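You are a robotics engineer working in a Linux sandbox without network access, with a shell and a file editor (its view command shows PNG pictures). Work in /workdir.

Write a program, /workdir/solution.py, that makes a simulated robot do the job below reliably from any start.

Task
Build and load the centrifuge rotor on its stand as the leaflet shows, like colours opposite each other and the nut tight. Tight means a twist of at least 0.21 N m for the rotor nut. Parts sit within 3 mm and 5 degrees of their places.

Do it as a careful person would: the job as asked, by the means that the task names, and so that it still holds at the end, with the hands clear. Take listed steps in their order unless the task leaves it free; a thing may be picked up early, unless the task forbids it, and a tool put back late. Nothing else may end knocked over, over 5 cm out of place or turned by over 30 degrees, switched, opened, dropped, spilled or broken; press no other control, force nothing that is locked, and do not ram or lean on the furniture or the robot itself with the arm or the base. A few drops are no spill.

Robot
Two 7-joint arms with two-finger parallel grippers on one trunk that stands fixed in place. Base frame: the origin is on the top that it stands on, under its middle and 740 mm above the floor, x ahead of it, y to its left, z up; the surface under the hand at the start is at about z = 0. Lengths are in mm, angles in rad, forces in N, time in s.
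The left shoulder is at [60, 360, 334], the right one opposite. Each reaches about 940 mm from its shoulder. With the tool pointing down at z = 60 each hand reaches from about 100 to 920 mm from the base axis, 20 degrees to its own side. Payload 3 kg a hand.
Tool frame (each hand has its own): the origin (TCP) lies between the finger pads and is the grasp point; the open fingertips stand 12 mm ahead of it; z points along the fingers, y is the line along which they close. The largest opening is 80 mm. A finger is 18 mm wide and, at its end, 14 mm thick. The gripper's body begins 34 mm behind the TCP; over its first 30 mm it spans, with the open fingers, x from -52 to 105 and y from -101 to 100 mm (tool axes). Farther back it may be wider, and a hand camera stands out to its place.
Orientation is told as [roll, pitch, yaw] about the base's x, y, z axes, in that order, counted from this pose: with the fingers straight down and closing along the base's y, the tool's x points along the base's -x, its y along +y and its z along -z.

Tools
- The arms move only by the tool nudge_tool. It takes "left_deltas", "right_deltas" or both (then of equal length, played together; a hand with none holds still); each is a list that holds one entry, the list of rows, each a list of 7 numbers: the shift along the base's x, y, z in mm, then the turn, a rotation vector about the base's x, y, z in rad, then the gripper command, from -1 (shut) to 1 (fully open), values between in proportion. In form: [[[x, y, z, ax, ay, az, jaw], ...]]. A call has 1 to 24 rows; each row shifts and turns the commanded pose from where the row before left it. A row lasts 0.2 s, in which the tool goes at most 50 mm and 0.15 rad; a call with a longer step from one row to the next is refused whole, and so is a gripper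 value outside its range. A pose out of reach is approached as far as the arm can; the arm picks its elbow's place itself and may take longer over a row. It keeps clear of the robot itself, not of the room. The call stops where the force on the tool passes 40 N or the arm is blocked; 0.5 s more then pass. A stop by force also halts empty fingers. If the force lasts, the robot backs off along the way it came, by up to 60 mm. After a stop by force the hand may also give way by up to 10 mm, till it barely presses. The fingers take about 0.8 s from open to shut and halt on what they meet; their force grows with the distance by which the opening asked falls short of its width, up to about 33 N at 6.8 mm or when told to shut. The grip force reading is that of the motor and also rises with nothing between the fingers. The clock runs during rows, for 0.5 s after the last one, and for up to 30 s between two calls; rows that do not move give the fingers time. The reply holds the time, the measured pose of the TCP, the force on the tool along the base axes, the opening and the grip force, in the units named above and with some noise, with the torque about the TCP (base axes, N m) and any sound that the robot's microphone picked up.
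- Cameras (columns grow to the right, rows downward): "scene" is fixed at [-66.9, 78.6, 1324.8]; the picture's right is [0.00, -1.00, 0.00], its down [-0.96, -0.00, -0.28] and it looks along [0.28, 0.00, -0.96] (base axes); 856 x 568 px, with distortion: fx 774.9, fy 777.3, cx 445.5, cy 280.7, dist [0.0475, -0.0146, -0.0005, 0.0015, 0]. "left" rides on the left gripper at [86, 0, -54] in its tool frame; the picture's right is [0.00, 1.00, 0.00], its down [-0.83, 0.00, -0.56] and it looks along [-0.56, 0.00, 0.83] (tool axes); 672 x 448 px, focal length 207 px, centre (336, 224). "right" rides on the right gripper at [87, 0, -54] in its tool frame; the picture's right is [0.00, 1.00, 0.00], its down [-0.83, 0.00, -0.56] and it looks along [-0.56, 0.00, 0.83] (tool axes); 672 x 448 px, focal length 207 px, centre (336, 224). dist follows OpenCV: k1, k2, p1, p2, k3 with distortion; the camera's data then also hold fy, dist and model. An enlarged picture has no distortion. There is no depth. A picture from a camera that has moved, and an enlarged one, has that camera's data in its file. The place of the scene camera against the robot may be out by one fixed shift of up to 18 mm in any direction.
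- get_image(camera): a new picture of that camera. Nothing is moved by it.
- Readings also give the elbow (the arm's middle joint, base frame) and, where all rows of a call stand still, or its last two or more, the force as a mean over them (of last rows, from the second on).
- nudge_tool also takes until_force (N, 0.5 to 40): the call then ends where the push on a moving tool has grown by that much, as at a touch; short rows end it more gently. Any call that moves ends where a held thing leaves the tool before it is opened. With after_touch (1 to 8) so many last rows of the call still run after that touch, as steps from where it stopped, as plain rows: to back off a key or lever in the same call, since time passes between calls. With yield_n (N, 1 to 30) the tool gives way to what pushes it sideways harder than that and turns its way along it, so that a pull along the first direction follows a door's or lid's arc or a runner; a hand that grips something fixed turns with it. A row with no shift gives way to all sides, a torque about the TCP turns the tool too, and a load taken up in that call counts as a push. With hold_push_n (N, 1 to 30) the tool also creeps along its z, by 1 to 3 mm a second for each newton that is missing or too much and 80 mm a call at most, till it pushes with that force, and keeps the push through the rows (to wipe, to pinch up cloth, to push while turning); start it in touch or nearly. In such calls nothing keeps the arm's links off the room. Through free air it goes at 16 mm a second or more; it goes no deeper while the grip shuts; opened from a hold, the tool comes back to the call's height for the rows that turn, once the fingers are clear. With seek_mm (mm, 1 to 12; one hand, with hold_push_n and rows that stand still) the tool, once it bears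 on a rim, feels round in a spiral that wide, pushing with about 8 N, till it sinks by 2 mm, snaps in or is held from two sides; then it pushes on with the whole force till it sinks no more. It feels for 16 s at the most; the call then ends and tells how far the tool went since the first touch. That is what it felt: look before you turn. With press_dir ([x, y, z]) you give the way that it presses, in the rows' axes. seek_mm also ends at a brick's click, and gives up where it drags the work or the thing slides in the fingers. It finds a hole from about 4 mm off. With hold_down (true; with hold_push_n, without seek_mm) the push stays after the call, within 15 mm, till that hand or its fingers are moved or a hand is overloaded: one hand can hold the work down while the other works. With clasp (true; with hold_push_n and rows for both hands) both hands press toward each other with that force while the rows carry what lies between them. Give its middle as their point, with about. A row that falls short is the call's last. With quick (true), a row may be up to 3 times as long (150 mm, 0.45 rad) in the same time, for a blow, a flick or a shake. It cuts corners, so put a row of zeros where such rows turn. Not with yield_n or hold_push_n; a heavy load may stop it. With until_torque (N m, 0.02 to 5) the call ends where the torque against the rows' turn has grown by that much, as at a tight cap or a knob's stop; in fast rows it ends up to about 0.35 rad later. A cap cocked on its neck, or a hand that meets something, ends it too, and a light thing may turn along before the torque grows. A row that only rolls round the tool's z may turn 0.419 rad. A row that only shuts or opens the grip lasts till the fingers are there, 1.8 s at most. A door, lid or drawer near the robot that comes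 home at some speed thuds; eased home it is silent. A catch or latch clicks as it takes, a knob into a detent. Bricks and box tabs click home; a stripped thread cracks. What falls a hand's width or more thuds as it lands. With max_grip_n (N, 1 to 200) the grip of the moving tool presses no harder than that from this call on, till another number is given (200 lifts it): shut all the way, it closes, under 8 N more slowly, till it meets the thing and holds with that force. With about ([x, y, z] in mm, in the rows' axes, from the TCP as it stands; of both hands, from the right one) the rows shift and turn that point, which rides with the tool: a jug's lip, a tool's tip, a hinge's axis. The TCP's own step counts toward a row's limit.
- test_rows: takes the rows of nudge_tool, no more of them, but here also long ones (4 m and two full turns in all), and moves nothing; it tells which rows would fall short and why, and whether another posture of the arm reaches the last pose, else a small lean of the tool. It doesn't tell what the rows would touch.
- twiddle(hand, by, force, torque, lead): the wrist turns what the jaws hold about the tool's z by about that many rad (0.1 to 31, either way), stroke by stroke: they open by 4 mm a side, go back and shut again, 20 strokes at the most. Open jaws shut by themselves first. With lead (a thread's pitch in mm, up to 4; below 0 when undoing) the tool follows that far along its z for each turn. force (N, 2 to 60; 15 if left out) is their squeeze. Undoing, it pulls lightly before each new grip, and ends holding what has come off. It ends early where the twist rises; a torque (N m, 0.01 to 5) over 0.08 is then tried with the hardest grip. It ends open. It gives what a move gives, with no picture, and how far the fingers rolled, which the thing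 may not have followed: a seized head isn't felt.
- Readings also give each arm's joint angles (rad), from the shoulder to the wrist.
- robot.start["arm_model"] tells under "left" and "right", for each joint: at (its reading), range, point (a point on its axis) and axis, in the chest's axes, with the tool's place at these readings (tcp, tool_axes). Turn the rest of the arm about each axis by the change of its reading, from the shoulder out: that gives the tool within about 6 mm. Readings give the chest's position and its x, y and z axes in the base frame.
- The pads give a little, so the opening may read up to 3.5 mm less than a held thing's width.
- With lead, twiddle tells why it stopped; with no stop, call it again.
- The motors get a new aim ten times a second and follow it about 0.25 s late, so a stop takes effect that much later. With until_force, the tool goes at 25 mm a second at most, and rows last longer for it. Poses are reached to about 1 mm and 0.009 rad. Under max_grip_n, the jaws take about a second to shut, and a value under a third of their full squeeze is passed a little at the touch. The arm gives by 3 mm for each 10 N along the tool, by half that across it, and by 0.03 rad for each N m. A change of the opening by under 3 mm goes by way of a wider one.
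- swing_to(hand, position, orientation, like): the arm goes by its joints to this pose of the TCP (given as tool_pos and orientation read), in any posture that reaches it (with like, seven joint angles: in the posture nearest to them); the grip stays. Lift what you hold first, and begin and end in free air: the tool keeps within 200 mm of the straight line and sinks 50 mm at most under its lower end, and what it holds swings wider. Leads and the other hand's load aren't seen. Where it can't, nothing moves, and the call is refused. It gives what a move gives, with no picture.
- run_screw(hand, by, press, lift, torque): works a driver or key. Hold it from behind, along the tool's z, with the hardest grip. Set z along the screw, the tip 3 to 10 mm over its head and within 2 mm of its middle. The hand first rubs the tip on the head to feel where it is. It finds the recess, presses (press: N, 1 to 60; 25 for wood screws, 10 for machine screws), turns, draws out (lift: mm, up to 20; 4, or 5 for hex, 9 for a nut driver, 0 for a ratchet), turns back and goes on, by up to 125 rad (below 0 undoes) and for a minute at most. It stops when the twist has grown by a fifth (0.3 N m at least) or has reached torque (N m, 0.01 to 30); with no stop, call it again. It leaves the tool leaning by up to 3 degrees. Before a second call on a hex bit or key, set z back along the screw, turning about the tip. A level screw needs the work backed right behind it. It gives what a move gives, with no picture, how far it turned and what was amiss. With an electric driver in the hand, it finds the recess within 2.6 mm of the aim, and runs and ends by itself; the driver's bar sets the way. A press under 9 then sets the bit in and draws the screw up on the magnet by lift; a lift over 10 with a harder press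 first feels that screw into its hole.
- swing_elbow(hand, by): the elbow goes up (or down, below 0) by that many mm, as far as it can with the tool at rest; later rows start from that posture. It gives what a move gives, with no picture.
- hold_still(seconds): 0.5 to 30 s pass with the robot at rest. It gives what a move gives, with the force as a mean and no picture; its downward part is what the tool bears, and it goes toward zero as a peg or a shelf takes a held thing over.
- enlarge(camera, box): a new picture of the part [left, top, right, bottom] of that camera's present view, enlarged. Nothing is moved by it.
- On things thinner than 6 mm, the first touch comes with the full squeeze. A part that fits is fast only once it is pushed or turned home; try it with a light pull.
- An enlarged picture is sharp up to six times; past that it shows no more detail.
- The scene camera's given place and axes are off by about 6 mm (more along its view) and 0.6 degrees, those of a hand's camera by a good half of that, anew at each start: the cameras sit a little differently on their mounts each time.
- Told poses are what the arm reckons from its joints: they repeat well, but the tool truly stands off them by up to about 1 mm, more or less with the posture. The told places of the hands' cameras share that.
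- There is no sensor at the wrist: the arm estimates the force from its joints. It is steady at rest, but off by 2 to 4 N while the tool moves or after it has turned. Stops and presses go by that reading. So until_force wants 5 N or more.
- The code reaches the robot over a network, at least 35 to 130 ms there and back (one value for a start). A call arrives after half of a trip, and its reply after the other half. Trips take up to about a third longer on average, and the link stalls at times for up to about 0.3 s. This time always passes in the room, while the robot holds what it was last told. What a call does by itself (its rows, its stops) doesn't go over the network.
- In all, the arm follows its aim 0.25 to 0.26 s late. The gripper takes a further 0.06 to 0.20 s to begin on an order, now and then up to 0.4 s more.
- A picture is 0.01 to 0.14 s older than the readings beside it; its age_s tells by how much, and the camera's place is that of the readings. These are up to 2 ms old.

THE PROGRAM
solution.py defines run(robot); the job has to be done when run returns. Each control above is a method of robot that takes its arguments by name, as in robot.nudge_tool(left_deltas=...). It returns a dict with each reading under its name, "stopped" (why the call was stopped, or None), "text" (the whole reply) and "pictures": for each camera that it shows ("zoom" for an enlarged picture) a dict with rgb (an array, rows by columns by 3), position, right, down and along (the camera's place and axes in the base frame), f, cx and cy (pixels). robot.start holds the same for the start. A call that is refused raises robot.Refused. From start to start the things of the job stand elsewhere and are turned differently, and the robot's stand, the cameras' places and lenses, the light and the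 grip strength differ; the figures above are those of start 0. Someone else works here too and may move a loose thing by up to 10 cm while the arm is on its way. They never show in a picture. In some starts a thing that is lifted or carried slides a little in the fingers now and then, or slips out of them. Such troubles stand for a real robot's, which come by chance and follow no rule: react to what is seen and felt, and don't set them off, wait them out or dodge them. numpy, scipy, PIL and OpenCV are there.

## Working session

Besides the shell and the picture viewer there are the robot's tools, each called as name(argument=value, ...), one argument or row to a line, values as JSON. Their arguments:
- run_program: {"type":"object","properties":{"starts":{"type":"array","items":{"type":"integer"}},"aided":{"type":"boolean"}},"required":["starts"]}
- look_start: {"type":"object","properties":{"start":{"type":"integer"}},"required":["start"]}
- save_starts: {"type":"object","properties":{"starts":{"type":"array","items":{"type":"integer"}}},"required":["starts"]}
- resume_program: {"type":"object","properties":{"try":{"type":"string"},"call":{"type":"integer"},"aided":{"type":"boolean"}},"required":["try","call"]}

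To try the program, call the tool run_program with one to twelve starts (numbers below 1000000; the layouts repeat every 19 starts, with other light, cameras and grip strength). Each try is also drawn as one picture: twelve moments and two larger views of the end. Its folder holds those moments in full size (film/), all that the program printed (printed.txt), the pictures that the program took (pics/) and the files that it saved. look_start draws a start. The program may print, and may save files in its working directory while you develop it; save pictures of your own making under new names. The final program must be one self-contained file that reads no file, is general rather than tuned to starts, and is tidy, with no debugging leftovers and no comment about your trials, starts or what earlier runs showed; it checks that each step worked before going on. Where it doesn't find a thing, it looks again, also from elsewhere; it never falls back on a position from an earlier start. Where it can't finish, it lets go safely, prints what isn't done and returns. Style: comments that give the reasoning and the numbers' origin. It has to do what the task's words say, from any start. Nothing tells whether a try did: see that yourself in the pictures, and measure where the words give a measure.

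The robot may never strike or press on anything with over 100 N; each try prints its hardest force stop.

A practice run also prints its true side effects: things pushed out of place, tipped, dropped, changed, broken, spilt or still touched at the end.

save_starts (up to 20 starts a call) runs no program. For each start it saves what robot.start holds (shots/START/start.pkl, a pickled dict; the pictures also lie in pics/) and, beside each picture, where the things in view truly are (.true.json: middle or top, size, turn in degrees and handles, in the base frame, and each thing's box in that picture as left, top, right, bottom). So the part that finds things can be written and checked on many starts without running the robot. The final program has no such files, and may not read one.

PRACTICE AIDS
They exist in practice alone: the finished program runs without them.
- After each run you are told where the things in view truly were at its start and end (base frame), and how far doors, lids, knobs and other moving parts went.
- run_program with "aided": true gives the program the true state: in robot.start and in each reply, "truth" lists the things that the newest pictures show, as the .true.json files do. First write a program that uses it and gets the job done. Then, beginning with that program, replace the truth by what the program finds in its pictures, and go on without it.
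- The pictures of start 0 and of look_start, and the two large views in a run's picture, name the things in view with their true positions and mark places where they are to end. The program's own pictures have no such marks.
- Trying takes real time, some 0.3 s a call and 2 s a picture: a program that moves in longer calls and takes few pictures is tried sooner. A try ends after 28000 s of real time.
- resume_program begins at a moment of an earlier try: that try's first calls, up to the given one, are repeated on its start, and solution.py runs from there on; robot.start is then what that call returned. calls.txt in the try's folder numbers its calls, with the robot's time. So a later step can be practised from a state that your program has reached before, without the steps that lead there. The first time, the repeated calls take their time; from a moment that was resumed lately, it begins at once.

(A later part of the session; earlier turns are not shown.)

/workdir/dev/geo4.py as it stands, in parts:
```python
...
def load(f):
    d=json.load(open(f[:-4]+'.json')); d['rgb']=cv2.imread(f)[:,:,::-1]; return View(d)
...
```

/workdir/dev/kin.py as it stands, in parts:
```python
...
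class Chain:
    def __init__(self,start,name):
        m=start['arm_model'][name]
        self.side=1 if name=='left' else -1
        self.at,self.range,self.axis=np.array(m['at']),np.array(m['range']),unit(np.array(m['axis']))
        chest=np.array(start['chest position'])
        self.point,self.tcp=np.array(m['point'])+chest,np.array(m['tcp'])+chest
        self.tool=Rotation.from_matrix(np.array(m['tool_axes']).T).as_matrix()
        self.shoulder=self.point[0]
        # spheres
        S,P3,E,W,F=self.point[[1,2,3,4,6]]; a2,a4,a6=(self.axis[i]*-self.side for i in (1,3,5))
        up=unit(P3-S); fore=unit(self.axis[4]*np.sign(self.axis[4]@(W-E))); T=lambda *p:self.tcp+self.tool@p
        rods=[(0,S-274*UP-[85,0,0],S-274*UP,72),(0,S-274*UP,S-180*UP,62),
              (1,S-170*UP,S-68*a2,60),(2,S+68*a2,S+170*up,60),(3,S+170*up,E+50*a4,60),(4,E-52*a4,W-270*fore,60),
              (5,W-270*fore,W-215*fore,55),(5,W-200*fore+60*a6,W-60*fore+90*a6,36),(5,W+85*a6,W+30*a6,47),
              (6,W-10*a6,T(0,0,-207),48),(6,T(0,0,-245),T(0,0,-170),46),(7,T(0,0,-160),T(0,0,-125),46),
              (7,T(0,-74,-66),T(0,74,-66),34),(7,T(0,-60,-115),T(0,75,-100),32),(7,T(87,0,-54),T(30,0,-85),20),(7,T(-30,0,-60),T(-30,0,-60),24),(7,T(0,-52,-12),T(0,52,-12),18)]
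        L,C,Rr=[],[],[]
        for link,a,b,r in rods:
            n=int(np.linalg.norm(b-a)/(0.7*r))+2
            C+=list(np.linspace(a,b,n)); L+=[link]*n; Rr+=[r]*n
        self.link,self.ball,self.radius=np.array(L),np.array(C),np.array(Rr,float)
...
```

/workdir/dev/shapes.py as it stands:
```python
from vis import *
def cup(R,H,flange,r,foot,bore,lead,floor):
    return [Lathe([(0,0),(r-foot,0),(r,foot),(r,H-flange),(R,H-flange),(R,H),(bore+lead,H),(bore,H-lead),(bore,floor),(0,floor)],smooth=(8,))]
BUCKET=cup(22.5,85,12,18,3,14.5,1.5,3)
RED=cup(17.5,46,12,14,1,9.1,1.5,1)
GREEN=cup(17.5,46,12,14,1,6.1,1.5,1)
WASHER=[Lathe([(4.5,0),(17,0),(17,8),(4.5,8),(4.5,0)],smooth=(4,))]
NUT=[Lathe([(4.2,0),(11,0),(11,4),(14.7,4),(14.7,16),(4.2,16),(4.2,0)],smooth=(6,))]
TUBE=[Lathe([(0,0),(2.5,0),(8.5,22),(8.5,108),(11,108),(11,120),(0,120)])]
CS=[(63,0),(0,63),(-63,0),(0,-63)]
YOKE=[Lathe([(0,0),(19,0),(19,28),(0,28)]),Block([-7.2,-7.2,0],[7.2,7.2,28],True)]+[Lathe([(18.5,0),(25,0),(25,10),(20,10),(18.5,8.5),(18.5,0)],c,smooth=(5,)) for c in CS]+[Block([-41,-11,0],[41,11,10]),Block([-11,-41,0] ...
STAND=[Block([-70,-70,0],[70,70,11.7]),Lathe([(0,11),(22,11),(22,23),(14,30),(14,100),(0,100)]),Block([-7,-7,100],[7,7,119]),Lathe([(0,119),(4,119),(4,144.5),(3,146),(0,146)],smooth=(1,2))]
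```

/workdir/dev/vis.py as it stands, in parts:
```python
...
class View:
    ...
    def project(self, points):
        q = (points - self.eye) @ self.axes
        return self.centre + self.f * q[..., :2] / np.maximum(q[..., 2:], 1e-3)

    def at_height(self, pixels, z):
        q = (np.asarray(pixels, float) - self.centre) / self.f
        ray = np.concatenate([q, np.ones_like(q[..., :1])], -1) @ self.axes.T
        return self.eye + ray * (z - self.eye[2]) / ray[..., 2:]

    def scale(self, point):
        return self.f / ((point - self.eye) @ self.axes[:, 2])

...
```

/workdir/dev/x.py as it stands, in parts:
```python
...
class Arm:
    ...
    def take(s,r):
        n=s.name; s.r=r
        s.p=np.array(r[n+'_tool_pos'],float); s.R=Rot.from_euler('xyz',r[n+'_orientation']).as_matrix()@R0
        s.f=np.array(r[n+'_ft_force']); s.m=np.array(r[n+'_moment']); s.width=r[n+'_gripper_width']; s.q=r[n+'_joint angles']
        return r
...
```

View /workdir/v/a.jpg

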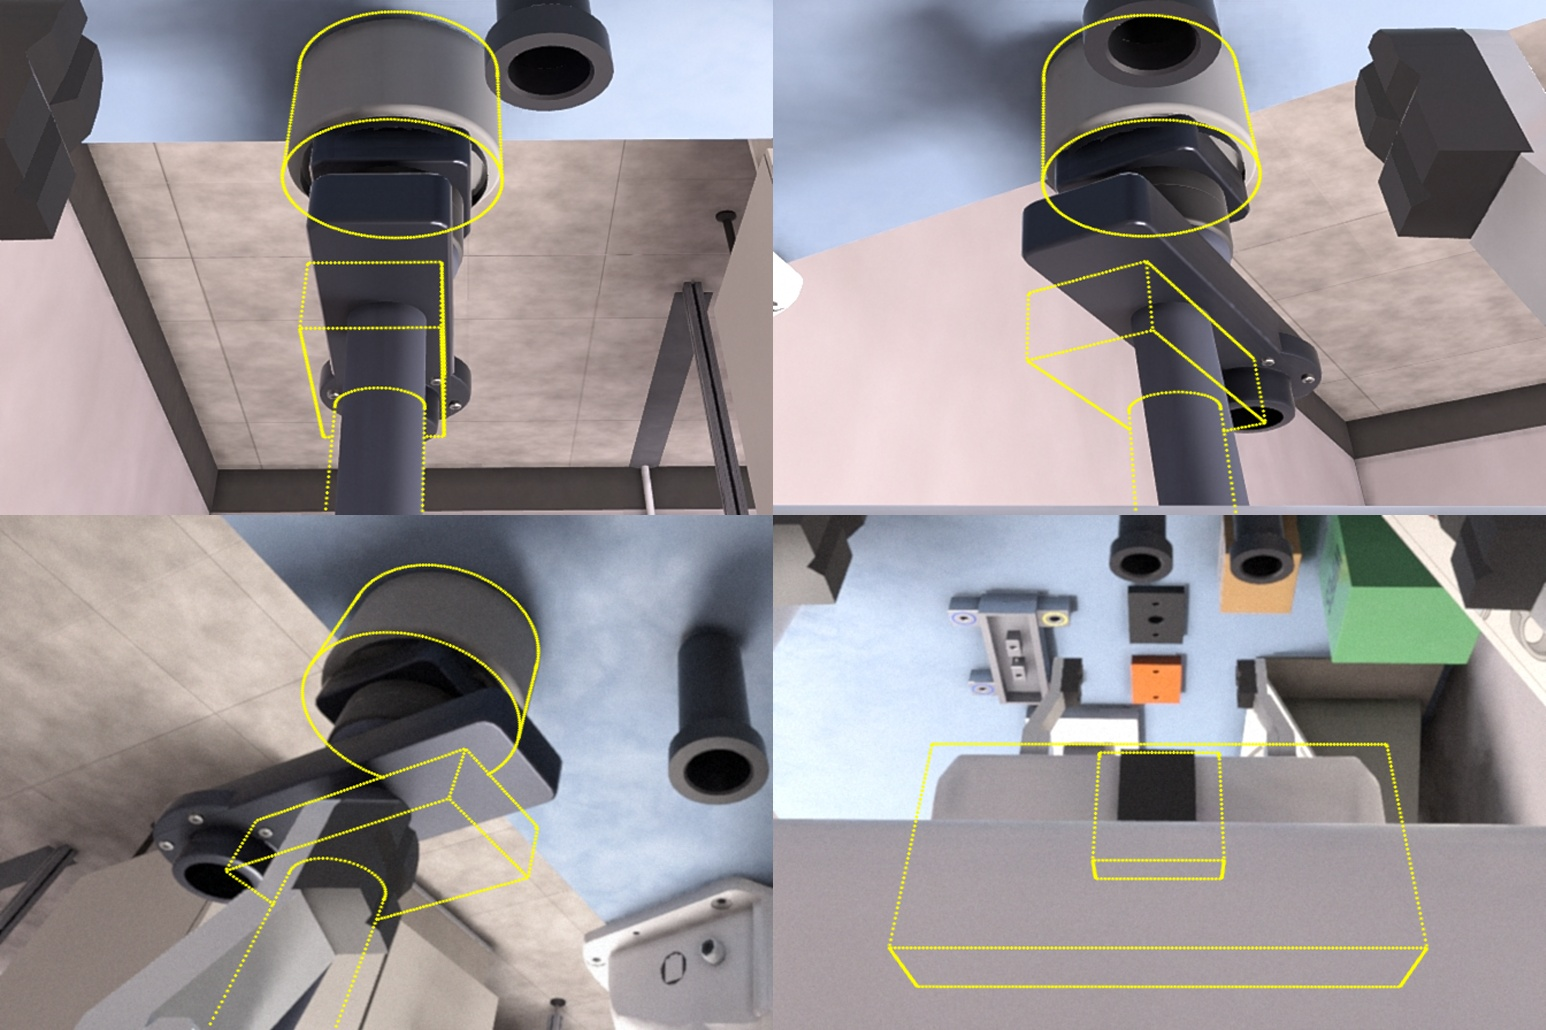

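```bash
cd /workdir; cat > dev/geo7.py <<'EOF'
import sys,pickle,json; sys.path[:0]=['/workdir','/workdir/dev']
from shapes import *
o=pickle.load(open('/workdir/dev/pole.pkl','rb')); a,b,d=View(o['a']),View(o['b']),View(o['d'],np.load('/workdir/dev/mountL0.npy'))
def tri(obs):
    r=least_squares(lambda p:np.concatenate([v.project(p)-np.array(u)/1.15 for v,u in obs]),[60,0,100.]); return r.x.round(0),abs(r.fun).max().round(1)
print(tri([(a,(308,224)),(b,(1022-773,255)),(d,(562,797-515))]),tri([(a,(452,224)),(b,(1152-773,222)),(d,(495,718-515))]),tri([(a,(310,172)),(b,(1022-773,203))]))
print('pole foot front',tri([(a,(386,303)),(b,(1165-773,300))]))
# leaflet near side in start 5 (y = -5-210): corners on the plane y=-215
p=pickle.load(open('/workdir/shots/5/start.pkl','rb'))['pictures']['scene']; v=View(p)
for u in [(1462-856,403),(1586-856,172),(1602-856,382)]:
    r=v.at_height(u,0)-v.eye; print((v.eye+r*(-215-v.eye[1])/r[1]).round())
EOF
python3 dev/geo7.py
```

```text
(array([ 98.,  10., 127.]), np.float64(26.0)) (array([ 38., -16.,  85.]), np.float64(44.0)) (array([67., 27., 87.]), np.float64(0.2))
pole foot front (array([ -2.,  -0., 104.]), np.float64(1.1))
[ 564. -215.   -2.]
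[ 691. -215.  250.]
[ 754. -215.   -9.]
```

```bash
mkdir -p /workdir/src; cd /workdir/src; cat > 10_head.py <<'EOF'
"""Build and load the centrifuge rotor in the leaflet's order.

The leaflet: yoke on the spindle's square, washer, nut, four buckets, two red adapters opposite
each other, two green adapters, and the two capped tubes in the red adapters.

The hand cameras survey the bench and are calibrated on the rotor stand. Every part is then found
by fitting its drawn outline to enlarged pictures: before it is gripped, in the fingers above its
seat, and again once it is let go. Lengths are in mm, angles in rad, forces in N, all in the base
frame unless a comment says otherwise.
"""
import itertools

import cv2
import numpy as np
from scipy import ndimage
from scipy.optimize import least_squares
from scipy.spatial.transform import Rotation

X, Y, UP = np.eye(3)


class Setback(Exception):
    """A step went wrong in a way that a new look and another try may mend."""


def turn(vector):
    """Rotation matrix of a rotation vector (or of a stack of them)."""
    vector = np.asarray(vector, float)
    return Rotation.from_rotvec(vector.reshape(-1, 3)).as_matrix().reshape(*vector.shape, 3)


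def turn_between(old, new):
    """Rotation vector that takes the axes `old` to the axes `new`."""
    change = new @ np.swapaxes(old, -1, -2)
    return Rotation.from_matrix(change.reshape(-1, 3, 3)).as_rotvec().reshape(change.shape[:-1])


def length(v):
    return np.linalg.norm(v, axis=-1)


def unit(v):
    return v / np.maximum(length(v), 1e-9)[..., None]


def bearing(v):
    return np.arctan2(v[..., 1], v[..., 0])


def wrap(angle, period=2 * np.pi):
    return (angle + period / 2) % period - period / 2


def lean(axis):
    """Angle between a direction and straight up."""
    return np.arccos(np.clip(axis[..., 2], -1, 1))


def tool_axes(yaw, pitch=0.0):
    """Axes of a tool that points down, pitched about its closing line and then turned by yaw."""
    yaw, pitch = np.asarray(yaw, float)[..., None], np.asarray(pitch, float)[..., None]
    return turn(yaw * UP) @ turn(pitch * Y) @ np.diag([-1.0, 1.0, -1.0])


EOF
cat > 50_arm.py <<'EOF'
# ------------------------------------------------------------------------------------------------
# Arms: kinematics, shape and motion
# ------------------------------------------------------------------------------------------------

FINGERTIP = 12.0  # the fingertips stand this far ahead of the TCP


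def rod(a, b, radius, spacing):
    """Balls (x, y, z, radius) strung from a to b."""
    a, b = np.array(a, float), np.array(b, float)
    centres = np.linspace(a, b, int(np.ceil(length(b - a) / spacing)) + 1)
    return np.column_stack([centres, np.full(len(centres), radius)])


def finger_balls(opening):
    """The fingers in the tool frame: 18 wide, 14 thick at the tip and thicker toward the root."""
    y = opening / 2
    return np.vstack([rod((x, s * (y + 7), 5), (x, s * (y + 7), -5), 7, 10) for s in (1, -1) for x in (3, -3)]
                     + [rod((0, s * (y + 12), -18), (0, s * (y + 17), -30), 10, 14) for s in (1, -1)])


# The gripper in the tool frame, from its stated extent and a side picture: body, the box on its
# back, camera with its stalk, and wrist flange.
GRIPPER = np.vstack(
    [rod((s * x, -88, z), (s * x, 88, z), r, 18) for s in (1, -1) for x, z, r in
     ((9, -48, 14), (16, -68, 16), (16, -86, 16))]
    + [rod((-42, y, -50), (-42, y, -72), 11, 11) for y in (7, -7)]
    + [rod((86, 0, -54), (86, 0, -54), 22, 1), rod((65, 0, -68), (32, 0, -87), 10, 15),
       rod((0, -62, -118), (0, 62, -118), 32, 32), rod((0, 0, -130), (0, 0, -170), 46, 20)])


def carried(balls, position, axes):
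    """Centres of balls that ride on a pose (or on a stack of poses)."""
    return position[..., None, :] + balls[:, :3] @ np.swapaxes(axes, -1, -2)


class Chain:
    """One arm's kinematics, from robot.start, and its links as balls. Postures may be stacked."""

    def __init__(self, start, name):
        model, chest = start["arm_model"][name], np.array(start["chest position"])
        self.side = 1 if name == "left" else -1
        self.at, self.range = np.array(model["at"]), np.array(model["range"])
        self.axis, self.point = unit(np.array(model["axis"])), np.array(model["point"]) + chest
        self.tcp = np.array(model["tcp"]) + chest
        self.tool = Rotation.from_matrix(np.array(model["tool_axes"]).T).as_matrix()
        self.shoulder = self.point[0]

        # Link sizes are read off the pictures. The arms mirror each other, so the housings that
        # stand out along joints 2, 4 and 6 change sides.
        shoulder, upper, elbow, wrist = self.point[1:5]
        out2, out4, out6 = -self.side * self.axis[[1, 3, 5]]
        upper = shoulder + 170 * unit(upper - shoulder)
        back = self.axis[4] * np.sign(self.axis[4] @ (elbow - wrist))
        foot = shoulder - 274 * UP

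        def tool(*point):
            return self.tcp + self.tool @ point

        rods = [(0, foot - 85 * X, foot, 72), (0, foot, shoulder - 180 * UP, 62),
                (1, shoulder - 170 * UP, shoulder - 68 * out2, 60), (2, shoulder + 68 * out2, upper, 60),
                (3, upper, elbow + 50 * out4, 60), (4, elbow - 52 * out4, wrist + 270 * back, 60),
                (5, wrist + 270 * back, wrist + 215 * back, 55),
                (5, wrist + 200 * back + 60 * out6, wrist + 60 * back + 90 * out6, 36),
                (5, wrist + 85 * out6, wrist + 30 * out6, 47), (6, wrist - 10 * out6, tool(0, 0, -207), 48),
                (6, tool(0, 0, -245), tool(0, 0, -170), 46), (7, tool(0, 0, -160), tool(0, 0, -125), 46),
                (7, tool(0, -74, -66), tool(0, 74, -66), 34), (7, tool(0, -62, -112), tool(0, 62, -112), 32),
                (7, tool(87, 0, -54), tool(30, 0, -85), 20), (7, tool(-30, 0, -60), tool(-30, 0, -60), 24),
                (7, tool(0, -52, -12), tool(0, 52, -12), 18)]
        strings = [rod(a, b, r, 0.75 * r) for _, a, b, r in rods]
        self.link = np.concatenate([[link] * len(s) for (link, *_), s in zip(rods, strings)])
        self.centre, self.radius = np.vstack(strings)[:, :3], np.vstack(strings)[:, 3]

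    def frames(self, q):
        """Rotation and shift of links 0 to 7 against where they were at the start."""
        q = np.asarray(q, float)
        rotations = [np.broadcast_to(np.eye(3), (*q.shape[:-1], 3, 3))]
        shifts = [np.zeros((*q.shape[:-1], 3))]
        for i in range(7):
            cross, angle = np.cross(np.eye(3), self.axis[i]), (q[..., i] - self.at[i])[..., None, None]
            joint = np.eye(3) + np.sin(angle) * cross + (1 - np.cos(angle)) * (cross @ cross)
            shifts.append(shifts[-1] + np.matvec(rotations[-1], self.point[i] - joint @ self.point[i]))
            rotations.append(rotations[-1] @ joint)
        return np.stack(rotations, -3), np.stack(shifts, -2)

    def pose(self, q):
        rotation, shift = self.frames(q)
        return rotation[..., 7, :, :] @ self.tcp + shift[..., 7, :], rotation[..., 7, :, :] @ self.tool

    def balls(self, q):
        rotation, shift = self.frames(q)
        return np.matvec(rotation[..., self.link, :, :], self.centre) + shift[..., self.link, :]

    def solve(self, position, axes, seed, rounds=40):
        """The posture for a pose, by least joint motion from seed, which is how nudge_tool moves too."""
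        q, lever = np.array(seed, float), 300.0  # a radian counts as much as 300 mm
        for _ in range(rounds):
            rotation, shift = self.frames(q)
            tcp = rotation[..., 7, :, :] @ self.tcp + shift[..., 7, :]
            miss = np.concatenate(
                [position - tcp, lever * turn_between(rotation[..., 7, :, :] @ self.tool, axes)], -1)
            size = length(miss)
            if size.max() < 0.05:
                break
            axis = np.matvec(rotation[..., :7, :, :], self.axis)
            point = np.matvec(rotation[..., :7, :, :], self.point) + shift[..., :7, :]
            jacobian = np.concatenate([np.cross(axis, tcp[..., None, :] - point), lever * axis], -1)
            step = miss * np.minimum(1, 80 / np.maximum(size, 1e-9))[..., None]
            damped = np.swapaxes(jacobian, -1, -2) @ jacobian + 25 * np.eye(6)
            q += (jacobian @ np.linalg.solve(damped, step[..., None]))[..., 0]
        return q, size < 0.5

    def slack(self, q):
        """Distance to the nearest joint stop. An elbow straighter than 0.7 rad counts as at its stop."""
        stops = np.minimum(q - self.range[:, 0], self.range[:, 1] - q).min(-1)
        return np.minimum(stops, q[..., 3] - 0.7)

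    def plain(self, position, axes):
        """A seed for the plain posture: elbow up, and the arm in the upright plane through the tool."""
        way = bearing(position - self.shoulder)
        roll = wrap(self.side * (bearing(-axes[..., 0]) - way) - self.range[6].mean()) + self.range[6].mean()
        seed = np.zeros((*roll.shape, 7)) + [0, 0, 0, 2.3, 0, 0.85, 0]
        seed[..., 0], seed[..., 6] = -self.side * way, roll
        return seed

    def parked(self, work):
        """Upper arm upright and the hand high ahead; the shoulder shows its slim side to `work`."""
        way = work - self.shoulder
        twist = -self.side * bearing(way) if length(way[:2]) < 350 else 0.0
        return np.array([twist, 0, -twist, 1.35, 0, np.pi - 1.35, 0])


def gap(a, a_radius, b, b_radius):
    """Least distance between two sets of balls."""
    square = (a ** 2).sum(-1)[..., :, None] + (b ** 2).sum(-1)[..., None, :] - 2 * a @ np.swapaxes(b, -1, -2)
    return (np.sqrt(np.maximum(square, 0)) - a_radius[:, None] - b_radius).min((-1, -2))


class Hand:
    """One arm with its gripper and camera. Its attributes follow the newest readings."""

    def __init__(self, robot, name):
        self.robot, self.name, self.chain = robot, name, Chain(robot.start, name)
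        self.mount = np.zeros(6)  # the camera's error on its mount, in its own axes
        self.other = None         # the other Hand
        self.part = None          # the Part in the fingers
        self.grip = None          # that part's position and axes in the tool frame
        self.read(robot.start)
        self.opening = min(self.width, 80.0)
        self.lens = robot.start["pictures"][name]
        eye, axes = View(self.lens).told
        self.camera = (eye - self.position) @ self.axes, self.axes.T @ axes

    def read(self, reply):
        self.position = np.array(reply[self.name + "_tool_pos"], float)
        self.axes = Rotation.from_euler("xyz", reply[self.name + "_orientation"]).as_matrix() @ tool_axes(0)
        self.q = np.array(reply[self.name + "_joint angles"], float)
        self.force = np.array(reply[self.name + "_ft_force"], float)
        self.moment = np.array(reply[self.name + "_moment"], float)
        self.width = reply[self.name + "_gripper_width"]
        return reply

    def rows(self, rows, **options):
        rows = [[*map(float, row), float(self.opening / 40 - 1)] for row in rows]
        return self.read(self.robot.nudge_tool(**{self.name + "_deltas": [rows]}, **options))

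    def jaws(self, opening, **options):
        self.opening = float(np.clip(opening, 0, 80))
        return self.rows(np.zeros((1, 6)), **options)

    def glide(self, position, axes=None, step=20.0, **options):
        """Move in a straight line and let the arm settle. Returns why it was stopped, if it was."""
        change = np.concatenate([position - self.position,
                                 np.zeros(3) if axes is None else turn_between(self.axes, axes)])
        count = max(1, int(np.ceil(length(change[:3]) / step)), int(np.ceil(length(change[3:]) / 0.1)))
        rows = [change / count] * count + [np.zeros(6)]
        for first in range(0, len(rows), 24):
            stopped = self.rows(rows[first:first + 24], **options)["stopped"]
            if stopped:
                return stopped
        return None

    def move(self, position, axes=None, step=20.0):
        """A glide through free air, which has to arrive."""
        stopped = self.glide(position, axes, step)
        if stopped or length(self.position - position) > 4:
            raise Setback(f"the {self.name} hand did not arrive ({stopped or 'out of reach'})")

    def swing(self, goal, depth=0):
        """Go straight in joint space. What swing_to refuses as one piece is tried in halves."""
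        position, axes = self.chain.pose(goal)
        angles = Rotation.from_matrix(axes @ tool_axes(0).T).as_euler("xyz")
        try:
            reply = self.read(self.robot.swing_to(hand=self.name, position=position.tolist(),
                                                  orientation=angles.tolist(), like=goal.tolist()))
        except self.robot.Refused as refusal:
            if depth == 2:
                raise Setback(f"the {self.name} arm refuses a posture ({refusal})") from None
            self.swing((self.q + goal) / 2, depth + 1)
            return self.swing(goal, depth + 1)
        if reply["stopped"] or length(self.position - position) > 8:
            raise Setback(f"the {self.name} arm was stopped on its way ({reply['stopped']})")

    def wide(self):
        return View(self.robot.get_image(camera=self.name)["pictures"][self.name], self.mount)

    def zoom(self, points, margin):
        """An enlarged picture of these points and `margin` mm around them."""
        eye, axes = self.position + self.axes @ self.camera[0], self.axes @ self.camera[1]
        whole = View(dict(self.lens, position=eye, right=axes[:, 0], down=axes[:, 1], along=axes[:, 2]),
                     self.mount)
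        points = np.reshape(points, (-1, 3))
        pixels, pad = whole.project(points), margin * whole.scale(points)[:, None]
        low, high = (pixels - pad).min(0), (pixels + pad).max(0)
        half = whole.size / 2 * np.clip(((high - low) / whole.size).max(), 1 / 6, 0.95)  # sharp up to 6 times
        middle = np.clip((low + high) / 2, half, whole.size - half)
        box = [int(v) for v in (*(middle - half), *(middle + half))]
        return View(self.robot.enlarge(camera=self.name, box=box)["pictures"]["zoom"], self.mount)


EOF
cat > 60_plan.py <<'EOF'
# ------------------------------------------------------------------------------------------------
# Planning: postures and paths that keep clear of the room and of the robot
# ------------------------------------------------------------------------------------------------

ROOM_GAP = 15.0   # kept from things on the way: the survey is good to a few mm, a path to about 10
ROBOT_GAP = 10.0  # the robot itself halts where these balls are some 3 mm apart
JOINT_SLACK = 0.03


def robot_gap(hand, q, other_q):
    """Least distance of the arm from its own shoulder and from the other arm."""
    chain, other = hand.chain, hand.other.chain
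    balls, near, far = chain.balls(q), chain.link <= 2, chain.link >= 5
    moving = chain.link >= 3
    return np.minimum(gap(balls[..., near, :], chain.radius[near], balls[..., far, :], chain.radius[far]),
                      gap(balls[..., moving, :], chain.radius[moving], other.balls(other_q), other.radius))


def arm_gap(hand, q, bench):
    """Least distance of the links between shoulder and gripper from the room."""
    chain = hand.chain
    links = (chain.link >= 3) & (chain.link <= 6)
    return bench.gap(chain.balls(q)[..., links, :], chain.radius[links])


def route(hand, goal, bench, rng):
    """Postures from the present one to `goal`, each reached from the last in a straight joint move."""
    chain = hand.chain
    balls = np.vstack([GRIPPER, finger_balls(hand.width)] + ([hand.part.balls(*hand.grip)] if hand.part else []))

    def margins(q):
        position, axes = chain.pose(q)
        room = np.minimum(bench.gap(carried(balls, position, axes), balls[:, 3]), arm_gap(hand, q, bench))
        return np.stack([room, robot_gap(hand, q, hand.other.q), chain.slack(q), -lean(-axes[..., 2])], -1)

    # Tight ends loosen a demand only next to themselves. The tool leans by 1 rad at the most.
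    ends = np.array([hand.q, goal])
    wanted = np.array([ROOM_GAP, ROBOT_GAP, JOINT_SLACK, -1.0])
    lack = np.maximum(wanted - margins(ends) + [2, 2, 0.01, 0.02], 0)

    def free(a, b):
        q = np.linspace(a, b, int(np.abs(b - a).max() / 0.035) + 2)
        nearness = np.clip(2 - np.abs(q[:, None] - ends).max(-1) / 0.25, 0, 1)
        return bool(np.all(margins(q) >= wanted - (nearness[..., None] * lack).max(1)))

    if free(*ends):
        return [goal]
    # Two random trees grow from the ends till they meet (RRT-Connect).
    trees = [([ends[0]], [None]), ([ends[1]], [None])]

    def grow(tree, aim):
        nodes, parents = tree
        nearest = int(length(np.array(nodes) - aim).argmin())
        way = aim - nodes[nearest]
        node = nodes[nearest] + way * min(1, 0.5 / max(length(way), 1e-9))
        if not free(nodes[nearest], node):
            return None
        nodes.append(node)
        parents.append(nearest)
        return node

    def branch(tree):
        index, nodes = len(tree[0]) - 1, []
        while index is not None:
            nodes.append(tree[0][index])
            index = tree[1][index]
        return nodes

    for attempt in range(3000):
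        mine, theirs = trees[attempt % 2], trees[1 - attempt % 2]
        aim = ends[0] + rng.uniform(-0.1, 1.1) * (ends[1] - ends[0]) + rng.normal(0, rng.choice([0.3, 0.8]), 7)
        node = reached = grow(mine, aim)
        while reached is not None:
            reached = grow(theirs, node)
            if reached is not None and np.allclose(reached, node):
                path, kept = branch(trees[0])[::-1] + branch(trees[1])[1:], [0]
                while kept[-1] < len(path) - 1:
                    kept.append(next(j for j in range(len(path) - 1, kept[-1], -1)
                                     if j == kept[-1] + 1 or free(path[kept[-1]], path[j])))
                return [path[j] for j in kept[1:]]
    raise Setback(f"no clear path for the {hand.name} arm")


def travel(hand, goal, bench, rng):
    """Go to a posture. Long legs are cut up, so that swing_to stays on the path that was checked."""
    if np.abs(goal - hand.q).max() < 0.02:
        return
    for stop in route(hand, goal, bench, rng):
        pieces = int(np.ceil((np.abs(stop - hand.q) / [0.9, 0.7, 0.9, 0.7, 0.9, 0.9, 2.5]).max()))
        for posture in np.linspace(hand.q, stop, pieces + 1)[1:]:
            hand.swing(posture)


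def worry(value, least, easy):
    """A cost that is 0 from `easy` up, 1 at `least` and infinite below."""
    return np.where(value < least, np.inf, np.clip((easy - value) / (easy - least), 0, 1) ** 2)


def postures(hand, stations, axes, extra, bench, rng, wild):
    """Cost the ways in which an arm can pass straight through each row of TCP stations.

    stations is (ways, points, 3), axes (ways, 3, 3) and extra a cost that each way comes with.
    Plain postures are tried, or, with `wild`, a thousand with the elbow or wrist swung round:
    only those reach the ground next to a shoulder. Returns costs, way numbers and postures.
    """
    chain, way = hand.chain, np.arange(len(stations))
    if wild:
        liking = np.exp(extra.min() - extra)
        way = rng.choice(way, 1000, p=liking / liking.sum())
    q = chain.plain(stations[way, 0], axes[way])
    if wild:
        swivel, flip = rng.normal(0, 0.7, len(way)), rng.uniform(-2.8, 2.8, len(way)) * (rng.random(len(way)) < 0.6)
        q += np.outer(swivel, [1, 0, -1, 0, 0, 0, 0]) + np.outer(flip, [0, 0, 0, 0, 1, 0, -1])
        q += rng.normal(0, 0.25, q.shape)
        q[:, 5] -= 0.3 * np.abs(flip)
    path = []
    for i in range(stations.shape[1]):
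        q, found = chain.solve(stations[way, i], axes[way], q)
        if i == 0:
            q = wrap(q - chain.range.mean(1)) + chain.range.mean(1)
        keep = found & (chain.slack(q) >= JOINT_SLACK)
        way, q, path = way[keep], q[keep], [p[keep] for p in (*path, q)]
        if not len(way):
            return np.zeros(0), way, None
    path = np.stack(path, 1)
    other_q = hand.other.chain.parked(stations[0, 0])
    oddness = np.abs(path[:, 0] - chain.plain(stations[way, 0], axes[way])) @ [0.3, 0, 0.3, 0, 0.8, 0, 0]
    cost = (extra[way] + oddness + 0.05 * path[:, 0, 6] ** 2 + 1.5 * worry(chain.slack(path).min(1), JOINT_SLACK, 0.3)
            + 3 * worry(np.min([robot_gap(hand, p, other_q) for p in path.swapaxes(0, 1)], 0), ROBOT_GAP, 45)
            + 3 * worry(np.min([arm_gap(hand, p, bench) for p in path.swapaxes(0, 1)], 0), ROOM_GAP, 50))
    return cost, way, path


def choose(hands, stations, axes, extra, bench, rng):
    """The cheapest (hand, way number, postures at the stations), or None if there is no way at all."""
    usable = np.flatnonzero(np.isfinite(extra))
    best, lowest = None, np.inf
    for wild in (False, True, True) if len(usable) else ():
        for hand in hands:
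            cost, way, path = postures(hand, stations[usable], axes[usable], extra[usable], bench, rng, wild)
            if len(cost) and cost.min() < lowest:
                lowest, best = cost.min(), (hand, usable[way[cost.argmin()]], path[cost.argmin()])
        if lowest < extra[usable].min() + 1.2:  # an odd posture would hardly do better
            break
    return best


EOF
python3 -c "import numpy as np; print(np.__version__, hasattr(np,'matvec'))"
```

```text
2.3.5 True
```

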